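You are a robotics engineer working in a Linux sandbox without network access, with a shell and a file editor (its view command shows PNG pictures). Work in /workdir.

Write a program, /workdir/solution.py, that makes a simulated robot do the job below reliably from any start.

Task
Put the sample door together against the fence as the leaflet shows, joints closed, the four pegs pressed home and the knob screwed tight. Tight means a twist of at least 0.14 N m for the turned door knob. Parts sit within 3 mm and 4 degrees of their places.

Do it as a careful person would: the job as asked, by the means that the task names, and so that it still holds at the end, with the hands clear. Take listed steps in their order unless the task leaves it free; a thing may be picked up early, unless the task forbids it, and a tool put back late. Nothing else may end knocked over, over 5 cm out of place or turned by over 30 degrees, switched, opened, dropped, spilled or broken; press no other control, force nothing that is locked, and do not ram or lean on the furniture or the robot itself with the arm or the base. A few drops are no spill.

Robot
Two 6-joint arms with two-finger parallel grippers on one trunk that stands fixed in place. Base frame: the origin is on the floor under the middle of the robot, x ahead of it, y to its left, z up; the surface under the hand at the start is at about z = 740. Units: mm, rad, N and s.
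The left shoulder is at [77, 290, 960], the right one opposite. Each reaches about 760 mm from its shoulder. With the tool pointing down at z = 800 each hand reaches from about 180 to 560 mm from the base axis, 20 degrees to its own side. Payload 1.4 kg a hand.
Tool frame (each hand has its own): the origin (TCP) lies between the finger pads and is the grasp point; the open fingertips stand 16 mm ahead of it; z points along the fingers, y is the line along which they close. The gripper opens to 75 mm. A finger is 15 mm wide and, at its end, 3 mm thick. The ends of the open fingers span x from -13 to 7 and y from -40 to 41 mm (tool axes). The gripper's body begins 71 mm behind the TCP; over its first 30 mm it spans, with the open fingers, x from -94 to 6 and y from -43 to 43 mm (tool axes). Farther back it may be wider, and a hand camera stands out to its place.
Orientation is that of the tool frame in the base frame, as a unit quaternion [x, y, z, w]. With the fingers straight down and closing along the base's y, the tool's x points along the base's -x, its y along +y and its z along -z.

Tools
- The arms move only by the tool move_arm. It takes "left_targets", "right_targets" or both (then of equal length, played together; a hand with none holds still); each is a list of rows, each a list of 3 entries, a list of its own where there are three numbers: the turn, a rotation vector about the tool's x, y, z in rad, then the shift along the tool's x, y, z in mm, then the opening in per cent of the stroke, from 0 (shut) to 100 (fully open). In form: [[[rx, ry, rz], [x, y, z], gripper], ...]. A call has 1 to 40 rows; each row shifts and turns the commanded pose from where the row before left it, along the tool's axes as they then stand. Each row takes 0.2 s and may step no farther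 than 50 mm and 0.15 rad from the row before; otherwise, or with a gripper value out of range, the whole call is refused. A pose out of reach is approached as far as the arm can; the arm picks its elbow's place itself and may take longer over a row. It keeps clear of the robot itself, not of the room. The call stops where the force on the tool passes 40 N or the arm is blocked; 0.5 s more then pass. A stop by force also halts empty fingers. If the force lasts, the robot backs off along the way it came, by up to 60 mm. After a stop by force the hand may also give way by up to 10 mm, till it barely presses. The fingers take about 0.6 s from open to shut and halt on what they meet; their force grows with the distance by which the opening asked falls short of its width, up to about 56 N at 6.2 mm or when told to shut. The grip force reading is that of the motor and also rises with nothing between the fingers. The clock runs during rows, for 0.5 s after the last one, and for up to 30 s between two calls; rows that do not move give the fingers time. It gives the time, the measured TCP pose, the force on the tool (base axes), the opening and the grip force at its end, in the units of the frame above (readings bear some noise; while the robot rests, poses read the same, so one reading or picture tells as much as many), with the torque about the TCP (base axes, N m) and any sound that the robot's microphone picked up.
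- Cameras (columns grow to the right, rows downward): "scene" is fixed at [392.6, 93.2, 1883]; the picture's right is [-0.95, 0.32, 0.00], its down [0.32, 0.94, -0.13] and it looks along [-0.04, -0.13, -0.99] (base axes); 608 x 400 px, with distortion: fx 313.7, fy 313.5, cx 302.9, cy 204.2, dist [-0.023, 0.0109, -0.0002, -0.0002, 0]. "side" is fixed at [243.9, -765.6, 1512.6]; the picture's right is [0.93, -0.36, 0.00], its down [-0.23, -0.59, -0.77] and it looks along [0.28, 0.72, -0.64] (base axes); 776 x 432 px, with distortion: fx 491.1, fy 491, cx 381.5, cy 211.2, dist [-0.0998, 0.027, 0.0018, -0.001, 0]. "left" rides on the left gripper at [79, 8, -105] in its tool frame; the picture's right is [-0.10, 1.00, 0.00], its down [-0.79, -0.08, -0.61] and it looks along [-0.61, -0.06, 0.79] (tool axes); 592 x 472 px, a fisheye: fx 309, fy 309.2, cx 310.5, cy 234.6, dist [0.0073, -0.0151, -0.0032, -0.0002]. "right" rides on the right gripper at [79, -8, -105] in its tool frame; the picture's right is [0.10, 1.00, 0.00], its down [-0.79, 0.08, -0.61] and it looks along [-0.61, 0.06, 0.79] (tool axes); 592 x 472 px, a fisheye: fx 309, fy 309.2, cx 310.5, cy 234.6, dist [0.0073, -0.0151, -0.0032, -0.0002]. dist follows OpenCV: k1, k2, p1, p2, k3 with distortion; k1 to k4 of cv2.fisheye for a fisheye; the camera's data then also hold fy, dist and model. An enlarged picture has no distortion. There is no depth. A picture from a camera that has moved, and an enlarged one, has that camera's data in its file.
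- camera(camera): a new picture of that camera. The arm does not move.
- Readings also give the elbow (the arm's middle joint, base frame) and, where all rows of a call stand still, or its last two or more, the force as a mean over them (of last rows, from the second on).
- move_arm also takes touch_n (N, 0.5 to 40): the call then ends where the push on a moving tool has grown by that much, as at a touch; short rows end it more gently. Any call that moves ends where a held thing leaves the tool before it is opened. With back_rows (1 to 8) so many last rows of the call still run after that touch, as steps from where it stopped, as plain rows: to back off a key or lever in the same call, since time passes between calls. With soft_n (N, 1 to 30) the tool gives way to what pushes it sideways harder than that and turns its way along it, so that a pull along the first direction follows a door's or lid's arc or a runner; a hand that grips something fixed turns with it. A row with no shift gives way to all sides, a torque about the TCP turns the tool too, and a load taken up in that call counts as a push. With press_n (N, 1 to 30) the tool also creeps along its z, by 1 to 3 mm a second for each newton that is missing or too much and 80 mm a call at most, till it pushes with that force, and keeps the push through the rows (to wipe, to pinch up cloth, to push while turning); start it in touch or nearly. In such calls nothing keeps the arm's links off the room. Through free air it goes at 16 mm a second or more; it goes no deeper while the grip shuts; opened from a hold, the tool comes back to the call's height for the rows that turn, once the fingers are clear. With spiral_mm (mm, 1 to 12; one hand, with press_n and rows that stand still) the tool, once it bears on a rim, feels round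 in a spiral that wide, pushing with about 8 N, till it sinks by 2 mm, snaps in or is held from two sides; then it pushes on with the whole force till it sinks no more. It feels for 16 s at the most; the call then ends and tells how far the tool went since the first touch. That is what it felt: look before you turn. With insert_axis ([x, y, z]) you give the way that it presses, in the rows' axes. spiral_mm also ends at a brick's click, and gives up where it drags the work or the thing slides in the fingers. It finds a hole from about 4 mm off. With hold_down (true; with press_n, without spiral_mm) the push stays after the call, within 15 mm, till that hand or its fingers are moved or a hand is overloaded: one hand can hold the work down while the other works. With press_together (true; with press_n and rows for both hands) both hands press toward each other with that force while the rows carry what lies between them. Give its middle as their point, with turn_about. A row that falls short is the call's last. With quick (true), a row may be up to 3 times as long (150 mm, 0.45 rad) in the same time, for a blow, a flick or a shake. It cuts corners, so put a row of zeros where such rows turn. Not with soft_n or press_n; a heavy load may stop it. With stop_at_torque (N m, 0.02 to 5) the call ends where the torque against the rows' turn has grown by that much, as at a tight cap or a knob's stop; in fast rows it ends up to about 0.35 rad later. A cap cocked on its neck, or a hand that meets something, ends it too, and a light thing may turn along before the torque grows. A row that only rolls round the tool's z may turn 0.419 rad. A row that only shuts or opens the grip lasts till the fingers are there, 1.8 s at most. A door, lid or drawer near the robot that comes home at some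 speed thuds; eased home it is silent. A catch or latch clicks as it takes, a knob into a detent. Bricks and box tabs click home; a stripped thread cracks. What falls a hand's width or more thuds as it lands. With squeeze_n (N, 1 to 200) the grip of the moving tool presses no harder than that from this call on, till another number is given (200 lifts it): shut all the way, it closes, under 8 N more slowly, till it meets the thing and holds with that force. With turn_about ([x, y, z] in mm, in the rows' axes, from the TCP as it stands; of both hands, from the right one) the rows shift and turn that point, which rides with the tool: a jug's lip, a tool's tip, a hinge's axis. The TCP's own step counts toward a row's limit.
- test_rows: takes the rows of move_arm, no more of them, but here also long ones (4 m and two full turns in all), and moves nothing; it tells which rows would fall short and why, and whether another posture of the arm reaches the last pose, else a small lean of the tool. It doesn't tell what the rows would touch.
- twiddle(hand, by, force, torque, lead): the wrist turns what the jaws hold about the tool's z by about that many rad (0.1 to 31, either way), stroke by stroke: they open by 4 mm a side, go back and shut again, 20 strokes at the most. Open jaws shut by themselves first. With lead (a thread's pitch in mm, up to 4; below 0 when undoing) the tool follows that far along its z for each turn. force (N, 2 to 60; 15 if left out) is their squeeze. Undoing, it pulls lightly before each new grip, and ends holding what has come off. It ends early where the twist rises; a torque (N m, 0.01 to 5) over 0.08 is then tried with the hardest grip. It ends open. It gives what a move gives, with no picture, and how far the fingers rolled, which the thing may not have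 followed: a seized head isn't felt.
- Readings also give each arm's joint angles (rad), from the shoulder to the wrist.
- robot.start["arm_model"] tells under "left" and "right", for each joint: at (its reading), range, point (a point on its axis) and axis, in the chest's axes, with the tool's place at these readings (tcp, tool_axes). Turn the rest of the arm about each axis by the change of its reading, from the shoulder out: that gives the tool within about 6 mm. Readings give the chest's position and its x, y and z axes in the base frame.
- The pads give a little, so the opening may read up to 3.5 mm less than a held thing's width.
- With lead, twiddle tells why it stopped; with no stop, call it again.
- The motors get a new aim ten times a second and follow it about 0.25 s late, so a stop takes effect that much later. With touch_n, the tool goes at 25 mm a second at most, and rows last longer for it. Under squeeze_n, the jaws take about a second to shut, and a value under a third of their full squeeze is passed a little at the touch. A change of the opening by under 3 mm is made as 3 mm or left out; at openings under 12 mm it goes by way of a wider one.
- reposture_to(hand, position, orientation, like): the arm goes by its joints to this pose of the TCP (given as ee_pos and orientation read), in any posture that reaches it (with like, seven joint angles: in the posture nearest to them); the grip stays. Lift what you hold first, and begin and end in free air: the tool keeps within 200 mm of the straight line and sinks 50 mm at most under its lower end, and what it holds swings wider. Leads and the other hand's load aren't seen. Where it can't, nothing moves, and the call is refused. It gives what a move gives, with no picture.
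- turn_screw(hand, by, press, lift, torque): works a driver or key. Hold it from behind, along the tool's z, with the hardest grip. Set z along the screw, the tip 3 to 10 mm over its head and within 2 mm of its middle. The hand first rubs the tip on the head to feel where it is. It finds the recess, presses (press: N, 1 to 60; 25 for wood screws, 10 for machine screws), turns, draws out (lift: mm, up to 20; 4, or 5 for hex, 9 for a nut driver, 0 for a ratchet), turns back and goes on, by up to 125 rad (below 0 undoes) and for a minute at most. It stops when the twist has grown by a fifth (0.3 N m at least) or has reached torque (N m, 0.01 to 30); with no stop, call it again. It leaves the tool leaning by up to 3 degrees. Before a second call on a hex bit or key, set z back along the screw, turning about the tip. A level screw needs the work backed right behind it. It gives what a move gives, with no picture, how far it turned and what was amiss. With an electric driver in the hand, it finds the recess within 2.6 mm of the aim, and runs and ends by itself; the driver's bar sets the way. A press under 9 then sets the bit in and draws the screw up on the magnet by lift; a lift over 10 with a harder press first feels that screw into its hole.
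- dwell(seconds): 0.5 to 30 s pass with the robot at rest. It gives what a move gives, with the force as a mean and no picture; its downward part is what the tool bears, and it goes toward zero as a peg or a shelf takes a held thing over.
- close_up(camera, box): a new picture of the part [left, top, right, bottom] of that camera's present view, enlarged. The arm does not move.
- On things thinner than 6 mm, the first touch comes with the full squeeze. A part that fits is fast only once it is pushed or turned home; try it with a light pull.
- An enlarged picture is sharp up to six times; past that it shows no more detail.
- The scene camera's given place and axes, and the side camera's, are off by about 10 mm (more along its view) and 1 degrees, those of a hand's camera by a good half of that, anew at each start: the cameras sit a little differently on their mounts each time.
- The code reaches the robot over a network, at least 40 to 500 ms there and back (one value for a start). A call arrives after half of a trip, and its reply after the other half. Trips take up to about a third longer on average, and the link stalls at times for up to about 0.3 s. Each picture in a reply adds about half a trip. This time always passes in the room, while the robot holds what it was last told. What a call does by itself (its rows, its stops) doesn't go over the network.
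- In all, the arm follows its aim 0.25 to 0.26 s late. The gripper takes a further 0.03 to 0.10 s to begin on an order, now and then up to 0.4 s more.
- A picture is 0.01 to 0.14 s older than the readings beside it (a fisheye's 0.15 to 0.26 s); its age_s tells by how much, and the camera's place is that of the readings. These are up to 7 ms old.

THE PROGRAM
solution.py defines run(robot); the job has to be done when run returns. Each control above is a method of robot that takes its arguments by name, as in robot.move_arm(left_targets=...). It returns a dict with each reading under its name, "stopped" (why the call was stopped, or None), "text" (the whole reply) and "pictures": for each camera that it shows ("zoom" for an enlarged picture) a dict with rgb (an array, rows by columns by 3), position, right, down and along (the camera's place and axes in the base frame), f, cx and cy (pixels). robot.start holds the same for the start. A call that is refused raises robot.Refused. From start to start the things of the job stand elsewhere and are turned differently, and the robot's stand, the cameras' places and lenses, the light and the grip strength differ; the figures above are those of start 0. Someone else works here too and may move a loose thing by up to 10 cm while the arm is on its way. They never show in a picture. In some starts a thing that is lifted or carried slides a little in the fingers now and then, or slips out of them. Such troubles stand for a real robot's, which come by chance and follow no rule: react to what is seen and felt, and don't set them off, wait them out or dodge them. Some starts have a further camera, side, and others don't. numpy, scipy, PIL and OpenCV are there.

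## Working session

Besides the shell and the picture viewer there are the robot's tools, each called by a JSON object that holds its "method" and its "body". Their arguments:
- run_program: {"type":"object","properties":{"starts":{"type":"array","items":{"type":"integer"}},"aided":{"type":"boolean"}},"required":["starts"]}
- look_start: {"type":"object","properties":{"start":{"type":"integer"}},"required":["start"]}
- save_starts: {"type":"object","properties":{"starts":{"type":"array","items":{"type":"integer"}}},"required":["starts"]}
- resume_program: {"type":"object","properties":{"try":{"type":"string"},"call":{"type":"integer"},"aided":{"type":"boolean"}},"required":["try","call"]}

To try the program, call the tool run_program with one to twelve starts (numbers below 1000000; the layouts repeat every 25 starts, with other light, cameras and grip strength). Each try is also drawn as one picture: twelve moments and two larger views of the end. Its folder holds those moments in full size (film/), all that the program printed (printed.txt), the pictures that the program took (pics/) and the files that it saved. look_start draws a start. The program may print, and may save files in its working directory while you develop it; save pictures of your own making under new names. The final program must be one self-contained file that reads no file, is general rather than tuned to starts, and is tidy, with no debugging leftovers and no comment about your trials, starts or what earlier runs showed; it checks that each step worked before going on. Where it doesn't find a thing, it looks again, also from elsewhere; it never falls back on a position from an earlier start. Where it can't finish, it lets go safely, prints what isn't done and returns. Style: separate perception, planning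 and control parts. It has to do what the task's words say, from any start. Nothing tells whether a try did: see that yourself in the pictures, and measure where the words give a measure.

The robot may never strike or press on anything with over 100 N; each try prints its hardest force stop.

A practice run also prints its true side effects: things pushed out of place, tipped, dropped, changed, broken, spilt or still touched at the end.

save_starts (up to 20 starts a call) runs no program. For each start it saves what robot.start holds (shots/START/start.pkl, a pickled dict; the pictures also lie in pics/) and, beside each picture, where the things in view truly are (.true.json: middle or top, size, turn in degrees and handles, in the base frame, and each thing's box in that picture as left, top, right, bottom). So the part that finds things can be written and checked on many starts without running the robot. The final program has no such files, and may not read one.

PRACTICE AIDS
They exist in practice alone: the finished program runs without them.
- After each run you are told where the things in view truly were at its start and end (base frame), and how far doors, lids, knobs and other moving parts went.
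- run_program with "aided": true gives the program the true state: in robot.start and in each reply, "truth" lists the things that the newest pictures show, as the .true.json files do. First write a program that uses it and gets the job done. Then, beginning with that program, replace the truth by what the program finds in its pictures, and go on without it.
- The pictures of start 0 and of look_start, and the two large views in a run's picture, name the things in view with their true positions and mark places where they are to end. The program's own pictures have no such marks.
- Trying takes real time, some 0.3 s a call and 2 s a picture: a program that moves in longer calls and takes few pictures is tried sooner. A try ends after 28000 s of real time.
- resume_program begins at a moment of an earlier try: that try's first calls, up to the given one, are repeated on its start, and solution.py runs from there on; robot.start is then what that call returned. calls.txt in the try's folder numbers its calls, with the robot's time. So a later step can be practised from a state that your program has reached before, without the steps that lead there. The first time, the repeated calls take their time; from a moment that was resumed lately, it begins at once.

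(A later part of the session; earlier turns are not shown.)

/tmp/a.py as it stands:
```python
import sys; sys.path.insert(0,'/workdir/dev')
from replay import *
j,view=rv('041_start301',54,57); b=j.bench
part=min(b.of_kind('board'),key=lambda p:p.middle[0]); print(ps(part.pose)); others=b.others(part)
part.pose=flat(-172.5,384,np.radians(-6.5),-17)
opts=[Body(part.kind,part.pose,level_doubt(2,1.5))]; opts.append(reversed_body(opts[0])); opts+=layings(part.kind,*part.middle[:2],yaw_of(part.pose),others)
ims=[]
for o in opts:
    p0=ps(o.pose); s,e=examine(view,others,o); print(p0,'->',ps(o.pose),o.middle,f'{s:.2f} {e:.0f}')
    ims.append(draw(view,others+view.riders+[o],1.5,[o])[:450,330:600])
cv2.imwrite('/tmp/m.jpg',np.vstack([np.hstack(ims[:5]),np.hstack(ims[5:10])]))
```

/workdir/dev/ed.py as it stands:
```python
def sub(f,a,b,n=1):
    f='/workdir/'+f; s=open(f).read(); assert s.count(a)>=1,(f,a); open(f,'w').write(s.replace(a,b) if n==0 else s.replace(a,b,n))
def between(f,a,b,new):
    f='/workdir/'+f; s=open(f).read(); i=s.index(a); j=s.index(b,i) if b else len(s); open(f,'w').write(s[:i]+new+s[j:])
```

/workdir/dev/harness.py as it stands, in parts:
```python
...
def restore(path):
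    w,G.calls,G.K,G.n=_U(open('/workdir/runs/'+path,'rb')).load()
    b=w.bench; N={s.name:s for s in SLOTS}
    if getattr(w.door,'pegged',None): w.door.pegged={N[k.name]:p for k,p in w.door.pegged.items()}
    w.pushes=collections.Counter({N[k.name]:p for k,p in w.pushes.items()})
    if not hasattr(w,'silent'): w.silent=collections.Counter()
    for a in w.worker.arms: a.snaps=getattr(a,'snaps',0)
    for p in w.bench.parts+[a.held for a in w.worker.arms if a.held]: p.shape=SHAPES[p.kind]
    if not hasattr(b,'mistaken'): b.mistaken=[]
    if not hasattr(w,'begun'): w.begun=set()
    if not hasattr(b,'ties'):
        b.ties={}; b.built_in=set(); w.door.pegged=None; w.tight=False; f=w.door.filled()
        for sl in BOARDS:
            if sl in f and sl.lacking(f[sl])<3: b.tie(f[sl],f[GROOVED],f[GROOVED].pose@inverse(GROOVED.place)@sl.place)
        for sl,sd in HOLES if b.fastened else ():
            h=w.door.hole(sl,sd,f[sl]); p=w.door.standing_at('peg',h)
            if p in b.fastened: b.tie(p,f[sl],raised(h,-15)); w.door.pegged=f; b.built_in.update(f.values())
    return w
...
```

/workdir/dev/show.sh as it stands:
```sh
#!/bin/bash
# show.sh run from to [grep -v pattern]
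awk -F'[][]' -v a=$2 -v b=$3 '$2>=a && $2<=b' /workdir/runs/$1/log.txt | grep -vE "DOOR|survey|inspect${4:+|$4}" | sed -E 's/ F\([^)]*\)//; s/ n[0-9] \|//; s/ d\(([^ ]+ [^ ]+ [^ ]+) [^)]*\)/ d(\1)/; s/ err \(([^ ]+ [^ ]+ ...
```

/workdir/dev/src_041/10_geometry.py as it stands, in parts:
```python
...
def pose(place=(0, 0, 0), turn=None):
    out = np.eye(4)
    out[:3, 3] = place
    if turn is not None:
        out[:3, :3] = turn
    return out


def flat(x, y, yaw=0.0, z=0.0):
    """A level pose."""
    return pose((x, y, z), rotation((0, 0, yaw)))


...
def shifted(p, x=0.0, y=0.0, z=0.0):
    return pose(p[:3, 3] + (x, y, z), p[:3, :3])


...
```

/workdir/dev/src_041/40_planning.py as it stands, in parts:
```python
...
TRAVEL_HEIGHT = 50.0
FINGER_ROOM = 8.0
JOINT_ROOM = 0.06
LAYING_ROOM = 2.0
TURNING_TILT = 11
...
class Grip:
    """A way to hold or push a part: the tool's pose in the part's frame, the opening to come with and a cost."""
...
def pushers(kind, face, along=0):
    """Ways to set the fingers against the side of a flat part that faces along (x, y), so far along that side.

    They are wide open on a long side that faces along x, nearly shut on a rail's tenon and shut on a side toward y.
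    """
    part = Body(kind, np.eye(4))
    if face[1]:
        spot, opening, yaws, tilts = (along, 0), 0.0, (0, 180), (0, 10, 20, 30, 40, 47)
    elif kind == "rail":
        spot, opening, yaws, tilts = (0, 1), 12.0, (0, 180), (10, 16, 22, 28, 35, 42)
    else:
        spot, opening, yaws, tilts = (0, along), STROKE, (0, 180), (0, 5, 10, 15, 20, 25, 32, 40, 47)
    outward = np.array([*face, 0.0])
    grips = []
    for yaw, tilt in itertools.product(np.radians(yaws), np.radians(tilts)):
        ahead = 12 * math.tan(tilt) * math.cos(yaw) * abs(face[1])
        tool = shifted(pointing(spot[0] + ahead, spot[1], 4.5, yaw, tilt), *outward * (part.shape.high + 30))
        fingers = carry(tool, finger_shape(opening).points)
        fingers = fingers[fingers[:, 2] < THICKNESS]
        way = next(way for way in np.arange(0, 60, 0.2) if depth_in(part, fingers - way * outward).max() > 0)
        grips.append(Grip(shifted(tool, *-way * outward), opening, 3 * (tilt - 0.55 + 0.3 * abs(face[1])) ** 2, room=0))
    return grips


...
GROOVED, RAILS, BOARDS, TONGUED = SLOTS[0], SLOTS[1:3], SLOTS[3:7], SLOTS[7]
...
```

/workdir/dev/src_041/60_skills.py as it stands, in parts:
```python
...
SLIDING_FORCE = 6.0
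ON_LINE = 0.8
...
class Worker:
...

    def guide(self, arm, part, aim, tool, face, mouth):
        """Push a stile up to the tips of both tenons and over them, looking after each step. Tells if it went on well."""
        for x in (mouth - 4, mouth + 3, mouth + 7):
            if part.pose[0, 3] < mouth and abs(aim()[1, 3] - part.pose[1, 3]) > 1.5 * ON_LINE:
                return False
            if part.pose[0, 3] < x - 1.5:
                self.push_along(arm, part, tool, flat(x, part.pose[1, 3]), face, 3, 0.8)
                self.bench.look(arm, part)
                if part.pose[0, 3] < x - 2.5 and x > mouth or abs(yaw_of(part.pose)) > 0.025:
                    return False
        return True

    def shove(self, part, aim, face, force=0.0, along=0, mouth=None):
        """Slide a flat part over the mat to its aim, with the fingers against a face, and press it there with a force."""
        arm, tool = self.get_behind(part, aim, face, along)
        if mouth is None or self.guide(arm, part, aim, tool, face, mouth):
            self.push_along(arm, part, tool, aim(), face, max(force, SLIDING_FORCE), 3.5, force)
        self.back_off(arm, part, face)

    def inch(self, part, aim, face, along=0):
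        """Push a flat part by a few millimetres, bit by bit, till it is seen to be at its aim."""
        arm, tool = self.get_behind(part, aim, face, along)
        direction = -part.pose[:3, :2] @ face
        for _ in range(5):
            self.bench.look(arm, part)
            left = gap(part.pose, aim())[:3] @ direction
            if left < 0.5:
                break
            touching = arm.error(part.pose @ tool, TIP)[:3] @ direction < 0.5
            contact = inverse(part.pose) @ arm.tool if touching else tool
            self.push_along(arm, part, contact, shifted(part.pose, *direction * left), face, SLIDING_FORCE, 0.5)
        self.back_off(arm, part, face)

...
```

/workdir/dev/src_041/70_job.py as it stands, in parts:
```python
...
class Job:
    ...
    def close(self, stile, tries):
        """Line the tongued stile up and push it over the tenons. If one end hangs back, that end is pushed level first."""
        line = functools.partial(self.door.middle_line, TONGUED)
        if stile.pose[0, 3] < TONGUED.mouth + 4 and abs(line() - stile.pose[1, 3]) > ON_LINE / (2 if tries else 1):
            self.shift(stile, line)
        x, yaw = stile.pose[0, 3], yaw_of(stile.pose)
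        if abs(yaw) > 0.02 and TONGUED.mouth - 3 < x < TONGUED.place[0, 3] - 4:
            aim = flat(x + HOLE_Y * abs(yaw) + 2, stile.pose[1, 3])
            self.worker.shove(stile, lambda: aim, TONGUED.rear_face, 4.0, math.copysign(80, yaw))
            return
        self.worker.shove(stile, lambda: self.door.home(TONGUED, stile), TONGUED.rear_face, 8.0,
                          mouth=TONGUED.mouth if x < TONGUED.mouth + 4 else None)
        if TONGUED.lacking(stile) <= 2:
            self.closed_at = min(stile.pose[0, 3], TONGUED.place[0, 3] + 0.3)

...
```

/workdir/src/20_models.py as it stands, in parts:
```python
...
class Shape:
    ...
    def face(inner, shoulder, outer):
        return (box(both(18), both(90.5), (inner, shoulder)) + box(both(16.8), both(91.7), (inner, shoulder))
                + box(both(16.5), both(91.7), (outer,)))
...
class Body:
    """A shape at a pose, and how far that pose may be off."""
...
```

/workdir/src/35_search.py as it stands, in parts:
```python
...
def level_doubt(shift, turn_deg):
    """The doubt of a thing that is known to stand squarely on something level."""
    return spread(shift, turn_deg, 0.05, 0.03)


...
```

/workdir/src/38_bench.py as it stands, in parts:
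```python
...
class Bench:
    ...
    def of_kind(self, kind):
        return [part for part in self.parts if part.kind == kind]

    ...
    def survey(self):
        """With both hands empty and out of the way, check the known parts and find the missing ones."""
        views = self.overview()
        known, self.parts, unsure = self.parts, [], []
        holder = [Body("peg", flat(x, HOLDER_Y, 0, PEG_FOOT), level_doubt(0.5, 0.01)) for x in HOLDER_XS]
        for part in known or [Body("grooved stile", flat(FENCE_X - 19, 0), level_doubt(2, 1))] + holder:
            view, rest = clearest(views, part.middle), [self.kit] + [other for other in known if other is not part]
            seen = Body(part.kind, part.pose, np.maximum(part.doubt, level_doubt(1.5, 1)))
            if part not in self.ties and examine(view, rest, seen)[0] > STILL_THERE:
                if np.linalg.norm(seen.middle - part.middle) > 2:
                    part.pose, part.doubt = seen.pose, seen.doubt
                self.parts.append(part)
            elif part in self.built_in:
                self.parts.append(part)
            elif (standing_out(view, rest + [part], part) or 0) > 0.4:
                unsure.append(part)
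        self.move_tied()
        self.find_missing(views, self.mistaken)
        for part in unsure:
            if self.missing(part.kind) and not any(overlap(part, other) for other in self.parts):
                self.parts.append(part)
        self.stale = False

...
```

```bash
cd /workdir && sed -i "s/    if not hasattr(b,'mistaken'): b.mistaken=\[\]/    b.kit.shape=SHAPES['kit']\n    if not hasattr(b,'mistaken'): b.mistaken=[]/" dev/harness.py && python3 /tmp/a.py; sleep 100; tail -12 /tmp/survey.txt | awk '{print substr($1,1,3) substr($1,10),$2,$4,$5,$6,$7,$8,$9,$10,$11}' | paste - - -; OMP_NUM_THREADS=1 timeout 400 python3 dev/t_inspect.py edge
```

```text
(-172.4 384.1 -17.0 -6.5 0.0)
(-172.5 384.0 -17.0 -6.5 0.0) -> (-172.4 384.0 -17.0 -6.5 0.0) [-169.89  383.73   -8.  ] 0.44 48
(-172.5 384.0 -17.0 173.5 0.0) -> (-172.4 384.1 -17.0 173.5 0.0) [-174.88  384.37   -8.  ] 0.28 40
(-168.6 384.0 -9.6 -6.5 9.5) -> (-169.8 384.3 -10.7 -7.2 9.0) [-168.65  383.42   -1.45] 0.52 46
(-176.4 383.9 -14.4 -6.5 9.0) -> (-173.5 383.8 -12.7 -5.9 8.9) [-169.78  382.91   -4.2 ] 0.44 34
(-159.4 383.1 -6.6 -6.5 39.0) -> (-166.4 383.8 -5.0 -5.8 34.0) [-169.28  384.29    3.85] 0.35 46
(-154.4 383.3 -4.2 -6.5 39.0) -> (-166.1 383.6 -3.5 -5.4 35.7) [-169.29  384.26    5.22] 0.32 16
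(-168.6 384.0 -9.6 173.5 9.5) -> (-165.9 385.5 -11.0 173.4 25.9) [-172.07  386.09   -3.98] 0.35 42
(-176.4 383.9 -14.4 173.5 9.0) -> (-172.6 383.4 -16.3 173.5 25.3) [-171.07  383.22   -7.12] 0.44 42
(-159.4 383.1 -6.6 173.5 39.0) -> (-165.6 382.2 -3.4 173.6 29.5) [-172.19  382.99    3.23] 0.39 78
(-154.4 383.3 -4.2 173.5 39.0) -> (-165.4 384.3 -3.3 174.6 29.5) [-171.9   385.33    3.34] 0.35 54
041207 n13 [-0.2 -0.8] worst to [ 1.6 -0.8] z15	041210 n13 [-0.1 -0.1] worst kn [-0.1 1.5] z14 f1268	041220 n13 [-0.6 -0.6] worst kn [-1.4 1. ] z14
041221 n13 [-0.3 -0.2] worst bo [ 0. -1.] z9	041224 n13 [ 0.4 -0.4] worst to [ 1.6 -0.6]	041301 n13 [ 0.4 -0.6] worst to [ 1.6 -1.
041305 n13 [ 0.1 -0.1] worst to [ 1.5 -1.4]	041308 n13 [-0.2 0. ] worst kn [-1. 0.9] z14	041312 n12 [ 0.5 -0.2] worst bo [1.5 0. ]
041315 n13 [0.9 0.3] worst to [1.8 0.1] z15 f1216	041319 n13 [0.8 0. ] worst bo [ 1.4 -0.5]	041323 n13 [-0. -0.5] worst bo [-1.7 -0.4] z9 f799
037_start101 #14 ValueError('matmul: Input operand 1 does not have enough dimens
037_start101 #15 ValueError('matmul: Input operand 1 does not have enough dimens
037_start102 #75 tongu (-143.1 -293.7 -1.9 176.4 1.9) dyaw 0 lean 2/0 was 0 4s
037_start105 #14 rail (144.1 -295.1 0.0 -163.6 0.0) dyaw 0 lean 0/0 was 0 2s
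037_start105 #56 board (-148.9 352.2 -0.0 15.4 0.0) dyaw -1 lean 0/0 was 0 3s
037_start108 #4 ValueError('max() iterable argument is empty')multiprocessing.pool.RemoteTraceback: 
"""
Traceback (most recent call last):
  File "/workdir/dev/t_inspect.py", line 21, in one
    b=j.bench; part=min(b.of_kind(kind),key=lambda q:np.linalg.norm(q.pose[:2,3]-p[:2]))
                    ~~~^^^^^^^^^^^^^^^^^^^^^^^^^^^^^^^^^^^^^^^^^^^^^^^^^^^^^^^^^^^^^^^^^
ValueError: min() iterable argument is empty
"""

The above exception was the direct cause of the following exception:

Traceback (most recent call last):
  File "/workdir/dev/t_inspect.py", line 31, in <module>
    for l in p.imap(one,C): print(l,flush=True)
             ~~~~~~^^^^^^^
ValueError: min() iterable argument is empty
```

```bash
cd /workdir && python3 - <<'EOF'
import sys; sys.path.insert(0,'dev')
from ed import *
sub('dev/replay.py','''    cp=max(c for c in (int(re.findall(r'cp_(\\d+)',f)[0]) for f in glob.glob(f'/workdir/runs/{run}/cp_*.pkl')) if c<call)
    j=restore(f'{run}/cp_{cp}.pkl'); arm=j.worker.arms['lr'.index(m[2])]
''','''    cps=sorted(int(re.findall(r'cp_(\\d+)',f)[0]) for f in glob.glob(f'/workdir/runs/{run}/cp_*.pkl'))
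    arm=restore(f'{run}/cp_{cps[-1]}.pkl').worker.arms['lr'.index(m[2])]
    j=restore(f'{run}/cp_{max([c for c in cps if c<call],default=cps[0])}.pkl')
''')
sub('dev/t_inspect.py','''    b=j.bench; part=min(b.of_kind(kind),key=lambda q:np.linalg.norm(q.pose[:2,3]-p[:2]))
    if np.linalg.norm(part.pose[:2,3]-p[:2])>15: return f'{run} #{n} moved'
''','''    b=j.bench; b.parts=[q for q in b.parts if q.kind!=kind or np.linalg.norm(q.pose[:2,3]-p[:2])>25]
    part=Body(kind,flat(p[0],p[1],np.radians(p[3]),p[2] if p[4]<1 else -17),level_doubt(2,2)); b.parts.append(part)
''')
EOF
OMP_NUM_THREADS=1 timeout 500 python3 dev/t_inspect.py edge
```

```text
037_start101 #14 the board isn't where it was
037_start101 #15 board (-174.6 399.0 21.6 174.1 20.0) dyaw 1 lean 20/33 was 32 3s BAD
037_start102 #75 tongu (-143.1 -293.7 -1.9 176.4 1.9) dyaw 0 lean 2/0 was 0 4s
037_start105 #14 rail (144.1 -295.1 0.0 -163.6 0.0) dyaw 0 lean 0/0 was 0 1s
037_start105 #56 board (-149.0 352.4 0.2 15.4 0.0) dyaw -1 lean 0/0 was 0 3s
037_start108 #4 the board isn't where it was
037_start112 #89 tongu (-170.4 -363.2 14.1 -166.8 23.0) dyaw 3 lean 23/19 was 21 4s
037_start113 #66 board (-154.4 403.4 7.2 -31.6 15.2) dyaw -3 lean 15/15 was 14 3s
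037_start115 #4 board (-180.4 216.4 -17.0 -1.2 0.0) dyaw -0 lean 0/0 was 0 3s
037_start119 #85 tongu (-147.0 -386.5 0.4 -12.3 0.7) dyaw 1 lean 1/0 was 2 4s
037_start123 #63 board (-132.7 364.0 3.7 -36.9 12.9) dyaw 0 lean 13/0 was 34 3s BAD
039_start108 #4 board (-171.9 26.2 13.6 15.0 23.7) dyaw -2 lean 24/18 was 19 4s
039_start112 #90 tongu (-173.3 -362.6 17.4 -165.5 24.1) dyaw 4 lean 24/19 was 21 3s
039_start207 #32 board (-142.5 303.0 -0.0 -17.2 0.0) dyaw -0 lean 0/0 was 0 3s
039_start216 #37 board (-146.8 315.3 0.0 24.7 0.0) dyaw -0 lean 0/0 was 0 3s
039_start220 #70 board (-149.2 -16.1 2.6 1.8 0.0) dyaw -0 lean 0/0 was 0 3s
039_start220 #76 board (-170.6 -31.4 1.7 2.4 0.0) dyaw 0 lean 0/0 was 0 3s
039_start222 #52 board (-141.5 249.4 0.7 -150.7 0.0) dyaw 0 lean 0/0 was 1 3s
041_start301 #54 board (-165.5 382.9 -8.4 173.6 29.5) dyaw -0 lean 30/32 was 0 2s
041_start305 #17 rail (144.0 -295.3 0.4 -163.7 0.5) dyaw 0 lean 0/0 was 0 1s
041_start305 #29 board (-147.9 353.0 0.0 15.3 0.0) dyaw -1 lean 0/0 was 0 3s
041_start308 #4 board (-171.2 25.6 13.1 14.8 23.7) dyaw -2 lean 24/18 was 20 4s
041_start312 #63 tongu (-171.4 -362.3 16.1 -166.4 22.9) dyaw 4 lean 23/19 was 17 4s
041_start315 #4 board (-179.7 204.7 -17.0 -1.0 0.0) dyaw 0 lean 0/0 was 0 3s
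041_start319 #89 tongu (-146.5 -385.8 0.0 -12.3 0.0) dyaw -0 lean 0/0 was 0 4s
041_start323 #33 board (-145.2 363.6 -0.8 -36.6 0.6) dyaw -1 lean 1/0 was 0 3s
```

```bash
cd /workdir && cat dev/jumps.py; python3 dev/jumps.py 2>&1 | cut -c1-200 | tail -30; W=220 dev/show.sh 037_start106 268 312 "settle" | head -50
```

```text
import re,sys,glob,numpy as np
for d in sorted(sum((glob.glob(f'/workdir/runs/{p}_start*') for p in sys.argv[1:]),[])):
    known=None; out=[]
    for l in open(d+'/log.txt'):
        n=l.split(']')[0][1:]
        if '] survey' in l and known is None:
            known=[(k,np.array([float(x) for x in s.split()])) for k,s in re.findall(r'(\w+)\(([^)]*)\)',l)]
        m=re.search(r'\] inspect (\w+)(?: stile)? \(([^)]*)\)',l)
        if m and known:
            p=np.array([float(x) for x in m[2].split()]); k=m[1][:7]
            if abs(p[1])>150 or k in('knob',):
                c=[q for kk,q in known if kk==k]
                if c:
                    q=min(c,key=lambda q:np.linalg.norm(q[:2]-p[:2]))
                    if np.linalg.norm(q[:2]-p[:2])>15: out.append(f'[{n}]{k}{p[[0,1,3]].round()}<-{q[[0,1,3]].round()}')
        if 'TROUBLE' in l and ("isn't where" in l or 'gone' in l or "doesn't show" in l) and '] pick' not in l: out.append(f'[{n}]'+l.split('TROUBLE')[1].strip()[:30])
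    print(d[-12:],' '.join(out[:7]))
[268] look #70 l (-29.2 -5.8 67.2 0.1 24.7) sh 0.78/1912 d(-0.2 -0.4 -0.1) board (3.9 -0.5 0 0 0) 0.78/478 T(-0.4 -0.5 0 0 0)
[268] ===== laying board 4 t=557 real=829
[268] fetch board None
[269] swing l (138.4 305.6 68 0.2 32) e(0.3 3.2 -0.5)
[270] look #71 l (136.7 301.6 68.3 -0.2 31.6) sh 0.71/757 d(-1.4 -0.9 -0.2) board (109.7 305.7 0 -0.2 0) 0.63/476 T(-0.2 -0.7 0 0 0)
[272] line (139.5 305.6 21.5 -0.2 32) e(-1.8 1.5 -0.3)
[275] line (123.5 304.7 21.5 -0.1 32) e(-3.3 0.3 -1.4)
[276] line (103.5 304.7 21.5 0.1 32) e(-7.4 -0.9 -4.9)
[277] line (117.6 305.6 25.5 0.1 32) e(-2.1 -0.2 -2)
[278] line (119.7 305.9 68 0 32.5) e(-1.3 -0.2 -1.4)
[279] look #72 l (120.9 306.2 69.5 0 32.7) sh 0.80/818 d(-0.1 0.2 0.2) board (92 306.5 0 0 0) 0.76/476 T(-0.5 -0.5 0 0 0)
[279] fetch board left grip (2.5 1.5 19.9 -90 10) open 57 final True
[280] swing l (94.5 308.1 67.9 -90 10) e(0.7 -3.6 -3.6)
[281] look #73 l (92.5 312.2 70.4 -89.4 10.1) sh 0.59/810 d(-1.3 0.5 -1.1) board (93.1 307.3 0 0.2 0) 0.57/456 T(-1.6 -1.3 0 0 0)
[283] line (95.5 308.9 41.9 -89.8 10) e(1 -2.7 -0.2)
[284] look #74 l (94.8 311.6 42.2 -89.4 10) sh 0.68/616 d(0.2 0.1 0.1) board (93 307.2 0 0.3 0) 0.60/466 T(-1.5 -1.2 0 0 0)
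[285] line (95.5 308.8 19.9 -89.7 10) e(0.4 -0.2 -0.7)
[287] look #75 l (95.4 308.8 20.4 -89.6 10.1) sh 0.92/131 d(-0.1 0.1 0.1) board (92.7 306.7 0 0.3 0.3) 0.54/391 T(-1.3 -0.7 0 0 0)
[287] pick board opening 40.5 force 50.0
[288] line (95.4 308.8 40.4 -89.6 10.1) e(3.4 -1 6.1) load (89.1 307.7 14 0.4 0.9)
[289] line (92 309.8 71.8 -89.4 10.1) e(-0.6 0.3 8) load (89.6 307.4 43.5 0.6 1.2)
[290] swing l (-100.4 3.2 71.3 -89.9 9.8) e(4.4 -8.4 0.1)
[291] look TROUBLE the kit doesn't show as expected in the left camera
[293] look TROUBLE the kit doesn't show as expected in the left camera
[294] dip 48.6 -> (-114.6 19.1 20 0 5.9)
[296] line (-113.8 20.8 68.6 -89.6 6.7) e(0.9 -0.6 -2.4)
[297] look TROUBLE the kit doesn't show as expected in the left camera
[298] swing l (-295.1 553.6 230.1 63.1 7.1) e(-1.7 1.5 1.6)
[302] fetch board left grip (2.5 1.5 19.9 -90 10) open 57 final False
[303] swing l (-112.1 20.6 68.9 -90 10) e(-3 -0.8 -0.6)
[304] look #76 l (-108.9 21.8 69.6 -89.2 9.9) sh 0.56/1138 d(0.2 0.4 0.2) board (-114.1 17.7 18.8 -0.2 0) 0.51/464 T(0.6 -0.7 -0.8 0 0)
[306] line (-111.6 19.3 60.7 -90.2 10) e(-0.7 -1.4 0.2)
[307] look #77 l (-110.7 20.5 60.5 -90.2 9.7) sh 0.58/1051 d(0.2 -0.2 0.1) board (-114.1 17.8 18.7 -0.2 0) 0.52/460 T(0.6 -0.8 -0.7 0 0)
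[308] line (-111.6 19.3 38.6 -90.2 10) e(-0.5 -0.7 0.4)
[310] look #78 l (-110.8 19.4 38 -90.2 10.3) sh 0.71/447 d(-0.1 -0.2 -0.1) board (-113.4 17.5 18.6 -0.2 0.2) 0.51/387 T(0.9 -0.5 -0.6 0 0)
[310] pick board opening 40.5 force 49.9
[311] line (-110.8 19.4 58 -90.2 10.3) e(0.2 -1.3 4.5) load (-113.7 18.9 34.1 -0.3 0.3)
[312] line (-110.9 20.7 80.5 -90.4 9.9) e(1 -1.1 3.2) load (-114.8 20.2 58 -0.6 0.8)
```

```bash
cd /workdir && python3 dev/jumps.py 031 037 039 041 2>&1 | cut -c1-220 | awk 'NF>1'; W=220 dev/show.sh 037_start106 298 302 XXX | head -3; grep -E "^\[302\] survey" runs/037_start106/log.txt | cut -c1-700; ls runs/037_start106/pics | grep -E "zoom|scene" | grep png | tr '\n' ' '
```

```text
s/031_start0 [493]peg[ -62. -154.   26.]<-[   5. -375.    0.]
/031_start11 [517]peg[ -62. -152.   18.]<-[   5. -375.    0.] [550]peg[ -62. -152.   18.]<-[   5. -375.    0.] [573]peg[ -62. -152.   18.]<-[   5. -375.    0.]
/031_start12 [157]board[-97. 271. -45.]<-[-114.  306.   -0.] [159]board[-98. 268. -43.]<-[-114.  306.   -0.] [184]board[-119.  180.  180.]<-[-114.  306.   -0.] [313]board[ 79. 306.  -1.]<-[109. 305.  -0.] [325]board[ 65.
/031_start15 [148]board[-119.  270. -179.]<-[-179.  216.   -1.] [283]board[ 78. 304.  -0.]<-[110. 306.  -0.] [294]board[ 53. 305.  -0.]<-[ 36. 306.   0.] [499]peg[ -42. -152.   22.]<-[   5. -375.    0.]
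s/031_start3 [258]board[ 82. 305.  -0.]<-[109. 306.  -0.] [268]board[ 57. 305.  -1.]<-[ 35. 306.   0.]
s/031_start8 [175]board[-99. 297.   0.]<-[-38. 306.   0.] [323]board[ 82. 305.   0.]<-[110. 305.   0.]
037_start101 [142]board[-107.  300.   -2.]<-[-37. 305.   0.] [286]board[  8. 401.  36.]<-[ 36. 305.   0.] [475]peg[ -39. -152.   25.]<-[   5. -375.    0.]
037_start102 [247]board[ 80. 307.  -0.]<-[110. 305.  -0.] [259]board[ 56. 308.  -0.]<-[ 35. 306.  -0.] [485]the peg isn't where it was [504]the peg isn't where it was [513]the peg isn't where it was [522]the peg isn't wh
037_start103 [260]board[ 80. 305.  -1.]<-[110. 306.  -0.] [270]board[ 62. 304.  -1.]<-[ 35. 306.   0.] [512]peg[  17. -185.   18.]<-[   5. -375.    0.] [554]peg[  16. -183.   17.]<-[   5. -375.    0.] [620]peg[  22. -179
037_start104 [245]board[ 81. 305.  -0.]<-[109. 306.  -0.] [255]board[ 55. 306.  -1.]<-[ 35. 306.  -0.] [283]board[-23. 268. 180.]<-[-39. 306.  -0.] [431]the peg isn't where it was [440]the peg isn't where it was [449]the
037_start105 [267]board[-121.  154.    0.]<-[-39. 306.  -0.]
037_start106 [140]board[-122.  271.    0.]<-[-107.  208.   -6.] [281]board[ 93. 307.   0.]<-[110. 306.   0.] [291]the kit doesn't show as expect [293]the kit doesn't show as expect [297]the kit doesn't show as expect
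037_start108 [209]board[-122.  273.   -0.]<-[-38. 306.  -0.] [341]board[ 80. 306.   0.]<-[110. 306.  -0.] [532]peg[  17. -179.    4.]<-[   5. -375.    0.] [572]peg[  16. -180.    4.]<-[   5. -375.    0.] [613]peg[  17. -
037_start112 [284]board[ 78. 305.  -1.]<-[110. 305.  -0.] [294]board[ 52. 304.  -2.]<-[ 36. 305.  -0.] [536]peg[  -2. -180.   23.]<-[   5. -375.    0.] [579]peg[  -1. -180.   24.]<-[   5. -375.    0.] [618]peg[  -5. -181
037_start113 [279]board[-120.  240.  180.]<-[-39. 305.  -0.]
037_start115 [83]rail[  55. -286.   -0.]<-[  39. -280.   -0.] [85]rail[  55. -285.   -0.]<-[  39. -280.   -0.] [257]board[-119.  271.   -0.]<-[-180.  215.   -1.] [397]board[ 69. 304.  -1.]<-[ 35. 305.  -0.] [419]board[ -
037_start119 [281]board[ 82. 306.   0.]<-[110. 306.  -0.] [290]board[ 67. 308.   1.]<-[ 36. 306.   0.] [386]tongued[-121. -269.    0.]<-[-146. -385.  -13.] [636]peg[ 15. 183. -18.]<-[   5. -375.    0.] [675]peg[ 16. 180.
037_start123 [276]board[-121.  209.  180.]<-[-38. 306.  -0.] [410]the peg isn't where it was [419]the peg isn't where it was
039_start104 [251]board[ 79. 305.  -0.]<-[109. 306.  -0.] [263]board[ 52. 305.  -1.]<-[ 35. 306.  -0.]
039_start108 [168]board[-120.  271.   -1.]<-[-38. 306.  -0.] [271]board[ -7. 234.   1.]<-[-38. 306.  -0.] [320]board[ 80. 305.   0.]<-[110. 306.  -0.] [341]board[ 88. 305.   0.]<-[110. 306.  -0.] [352]board[ 87. 306.   0
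039_start112 [135]board[-123.  181. -180.]<-[-112.  305.   -0.] [296]board[ 80. 306.  -2.]<-[110. 305.  -0.] [305]board[ 64. 307.  -3.]<-[ 36. 305.  -0.] [523]peg[ -21. -152.   28.]<-[   5. -375.    0.] [721]knob[-118.  
039_start207 [269]board[ 94. 306.   0.]<-[110. 299.  -0.] [280]board[ 76. 305.   2.]<-[110. 299.  -0.] [293]board[ 61. 304.   3.]<-[ 36. 299.   0.] [444]peg[  40. -210.    1.]<-[  43. -375.    0.] [468]peg[  38. -150.   
039_start216 [273]board[105. 322.  -1.]<-[110. 306.  -0.] [275]the board isn't where it was
039_start217 [263]board[ 93. 305.   0.]<-[109. 306.  -0.] [272]board[ 75. 305.   2.]<-[109. 306.  -0.] [282]board[ 58. 304.   2.]<-[ 35. 306.  -0.] [299]board[ 56. 304.   2.]<-[ 35. 306.  -0.] [320]board[ 52. 304.   2.]<
039_start218 [272]board[ 83. 306.   0.]<-[109. 306.  -0.] [285]board[ 60. 307.   1.]<-[ 35. 306.   0.]
039_start220 [273]the kit doesn't show as expect [276]the kit doesn't show as expect [280]the kit doesn't show as expect [298]the kit doesn't show as expect [301]the kit doesn't show as expect [305]the kit doesn't show a
039_start222 [227]board[-119.  241.    0.]<-[-142.  248. -151.] [288]board[ 68. 305.  -0.]<-[ 35. 305.  -0.] [297]board[ 52. 305.  -1.]<-[ 35. 305.  -0.]
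041_start210 [361]tongued[ -24. -300.  -90.]<-[-124. -352.   -2.] [363]tongued[ -25. -304.  -90.]<-[-124. -352.   -2.] [413]tongued[  20. -177.  -90.]<-[-124. -352.   -2.] [415]tongued[  20. -177.  -90.]<-[-124. -352.   
041_start221 [266]board[ 64. 304.   1.]<-[ 36. 306.   0.]
041_start301 [276]the board isn't where it was [285]board[-41. 204. -89.]<-[-40. 306.  -0.] [309]board[-82. 242. 180.]<-[-40. 306.  -0.] [368]board[ 85. 306.   0.]<-[110. 306.  -0.]
041_start305 [560]peg[ -66. -394.    7.]<-[   5. -375.    0.] [562]peg[ -66. -395.    8.]<-[   5. -375.    0.] [594]peg[ -46. -407.   92.]<-[   5. -375.    0.] [634]peg[ -57. -151.    2.]<-[   5. -375.    0.]
041_start308 [191]board[-122.  271.    0.]<-[-38. 306.  -0.] [340]board[ 60. 303.  -0.]<-[ 36. 306.  -0.]
041_start312 [154]board[-123.  211. -180.]<-[-114.  305.   -0.] [292]board[ -8. 222.   0.]<-[ 35. 306.  -0.] [587]peg[ -20. -151.   28.]<-[   5. -375.    0.] [758]knob[-121.  -93.   42.]<-[ -27. -338.    0.]
041_start319 [231]board[-64. 241.   0.]<-[-39. 306.  -0.] [327]board[ 65. 305.   1.]<-[ 35. 306.  -0.]
041_start323 [497]peg[ -39. -151.   33.]<-[   5. -375.    0.]
[298] swing l (-295.1 553.6 230.1 63.1 7.1) e(-1.7 1.5 1.6)
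[302] fetch board left grip (2.5 1.5 19.9 -90 10) open 57 final False
[302] survey peg(4.8 -375.2 2.0 0.0 0.0) peg(43.1 -375.2 2.0 -0.0 0.0) peg(81.1 -375.1 2.0 0.0 0.0) peg(119.1 -375.0 2.0 0.0 0.0) tongued(-118.6 -294.9 0.0 0.1 0.0) knob(-38.0 -334.5 0.0 -0.0 0.0) board(76.6 0.6 -0.0 -0.0 0.0) board(40.6 0.6 -0.0 -0.0 0.0) board(4.6 0.6 -0.1 -0.0 0.0) board(-114.6 19.1 20.0 -0.0 0.0) grooved(25.2 -23.2 0.0 43.6 0.0) rail(32.6 -161.2 15.2 -134.9 1.1) rail(37.3 -168.4 -0.0 45.5 0.0)
000_scene.png 004_scene.png 005_zoom.png 006_zoom.png 007_zoom.png 341_scene.png 342_zoom.png 343_zoom.png 344_zoom.png 372_scene.png 373_zoom.png 374_zoom.png 375_zoom.png 376_scene.png 377_zoom.png 378_zoom.png 379_zoom.png 380_scene.png 381_zoom.png 382_zoom.png 383_zoom.png 384_scene.png 385_zoom.png 386_zoom.png 387_zoom.png 388_scene.png 389_zoom.png 390_zoom.png 391_zoom.png 392_scene.png 393_zoom.png 394_zoom.png 395_zoom.png 396_scene.png 397_zoom.png 398_zoom.png 399_zoom.png 400_scene.png 401_zoom.png 402_zoom.png 403_zoom.png 404_scene.png 405_zoom.png 406_zoom.png 407_zoom.png 
```

```bash
cd /workdir && python3 - <<'EOF'
import sys; sys.path.insert(0,'dev')
from ed import *
sub('src/38_bench.py','''                if np.linalg.norm(seen.middle - part.middle) > 2:
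                    part.pose, part.doubt = seen.pose, seen.doubt
''','''                moved = np.linalg.norm(seen.middle - part.middle)
                part.pose = seen.pose if moved > 4 else part.pose
                part.doubt = seen.doubt if moved > 2 else part.doubt
''')
sub('src/40_planning.py','''        grips.append(Grip(shifted(tool, *-way * outward), opening,''','''        way -= FINGER_BACKS * abs(face[1])
        grips.append(Grip(shifted(tool, *-way * outward), opening,''')
sub('src/40_planning.py','''FINGER_ROOM = 8.0
''','''FINGER_ROOM = 8.0
FINGER_BACKS = 1.8
''')
sub('src/60_skills.py','''            if left < 0.5:
                break
''','''            if left < 0.6:
                break
''')
sub('src/60_skills.py','''shifted(part.pose, *direction * left), face, SLIDING_FORCE, 0.5)''','''shifted(part.pose, *direction * (0.9 * left)), face, SLIDING_FORCE, 0.6)''')
sub('src/60_skills.py','''    def guide(self, arm, part, aim, tool, face, mouth):
        """Push a stile up to the tips of both tenons and over them, looking after each step. Tells if it went on well."""
        for x in (mouth - 4, mouth + 3, mouth + 7):
            if part.pose[0, 3] < mouth and abs(aim()[1, 3] - part.pose[1, 3]) > 1.5 * ON_LINE:
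                return False
''','''    def guide(self, arm, part, aim, tool, face, mouth, slack):
        """Push a stile up to the tips of both tenons and over them, looking after each step. Tells if it went on well."""
        for x in (mouth - 4, mouth + 3, mouth + 7):
            if part.pose[0, 3] < mouth and abs(aim()[1, 3] - part.pose[1, 3]) > slack:
                return False
''')
sub('src/60_skills.py','''along=0, mouth=None):''','''along=0, mouth=None, slack=0.0):''')
sub('src/60_skills.py','''self.guide(arm, part, aim, tool, face, mouth):''','''self.guide(arm, part, aim, tool, face, mouth, slack):''')
sub('src/70_job.py','''                          mouth=TONGUED.mouth if x < TONGUED.mouth + 4 else None)''','''                          mouth=TONGUED.mouth if x < TONGUED.mouth + 4 else None, slack=ON_LINE * (1.5 + 0.4 * tries))''')
EOF
cat dev/sol_full.py; diff dev/sol_full.py solution.py && echo same
```

```text
import sys; sys.path.insert(0,'/workdir/dev')
from harness import *
def go(robot):
    G.stop=lambda j,st: G.calls>1350
    Job(robot).run()
def run(robot): guarded(go, robot)
same
```

```bash
cd /workdir && ls && wc -l src/* && cat solution.py
```

```text
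build.py
dev
pics
runs
shots
showtruth.py
showtruth2.py
solution.py
src
start0
truth.txt
    14 src/00_head.py
    84 src/10_geometry.py
   222 src/20_models.py
   436 src/30_vision.py
   234 src/35_search.py
   214 src/38_bench.py
   481 src/40_planning.py
   499 src/50_arm.py
   460 src/60_skills.py
   225 src/70_job.py
  2869 total
import sys; sys.path.insert(0,'/workdir/dev')
from harness import *
def go(robot):
    G.stop=lambda j,st: G.calls>1350
    Job(robot).run()
def run(robot): guarded(go, robot)
```

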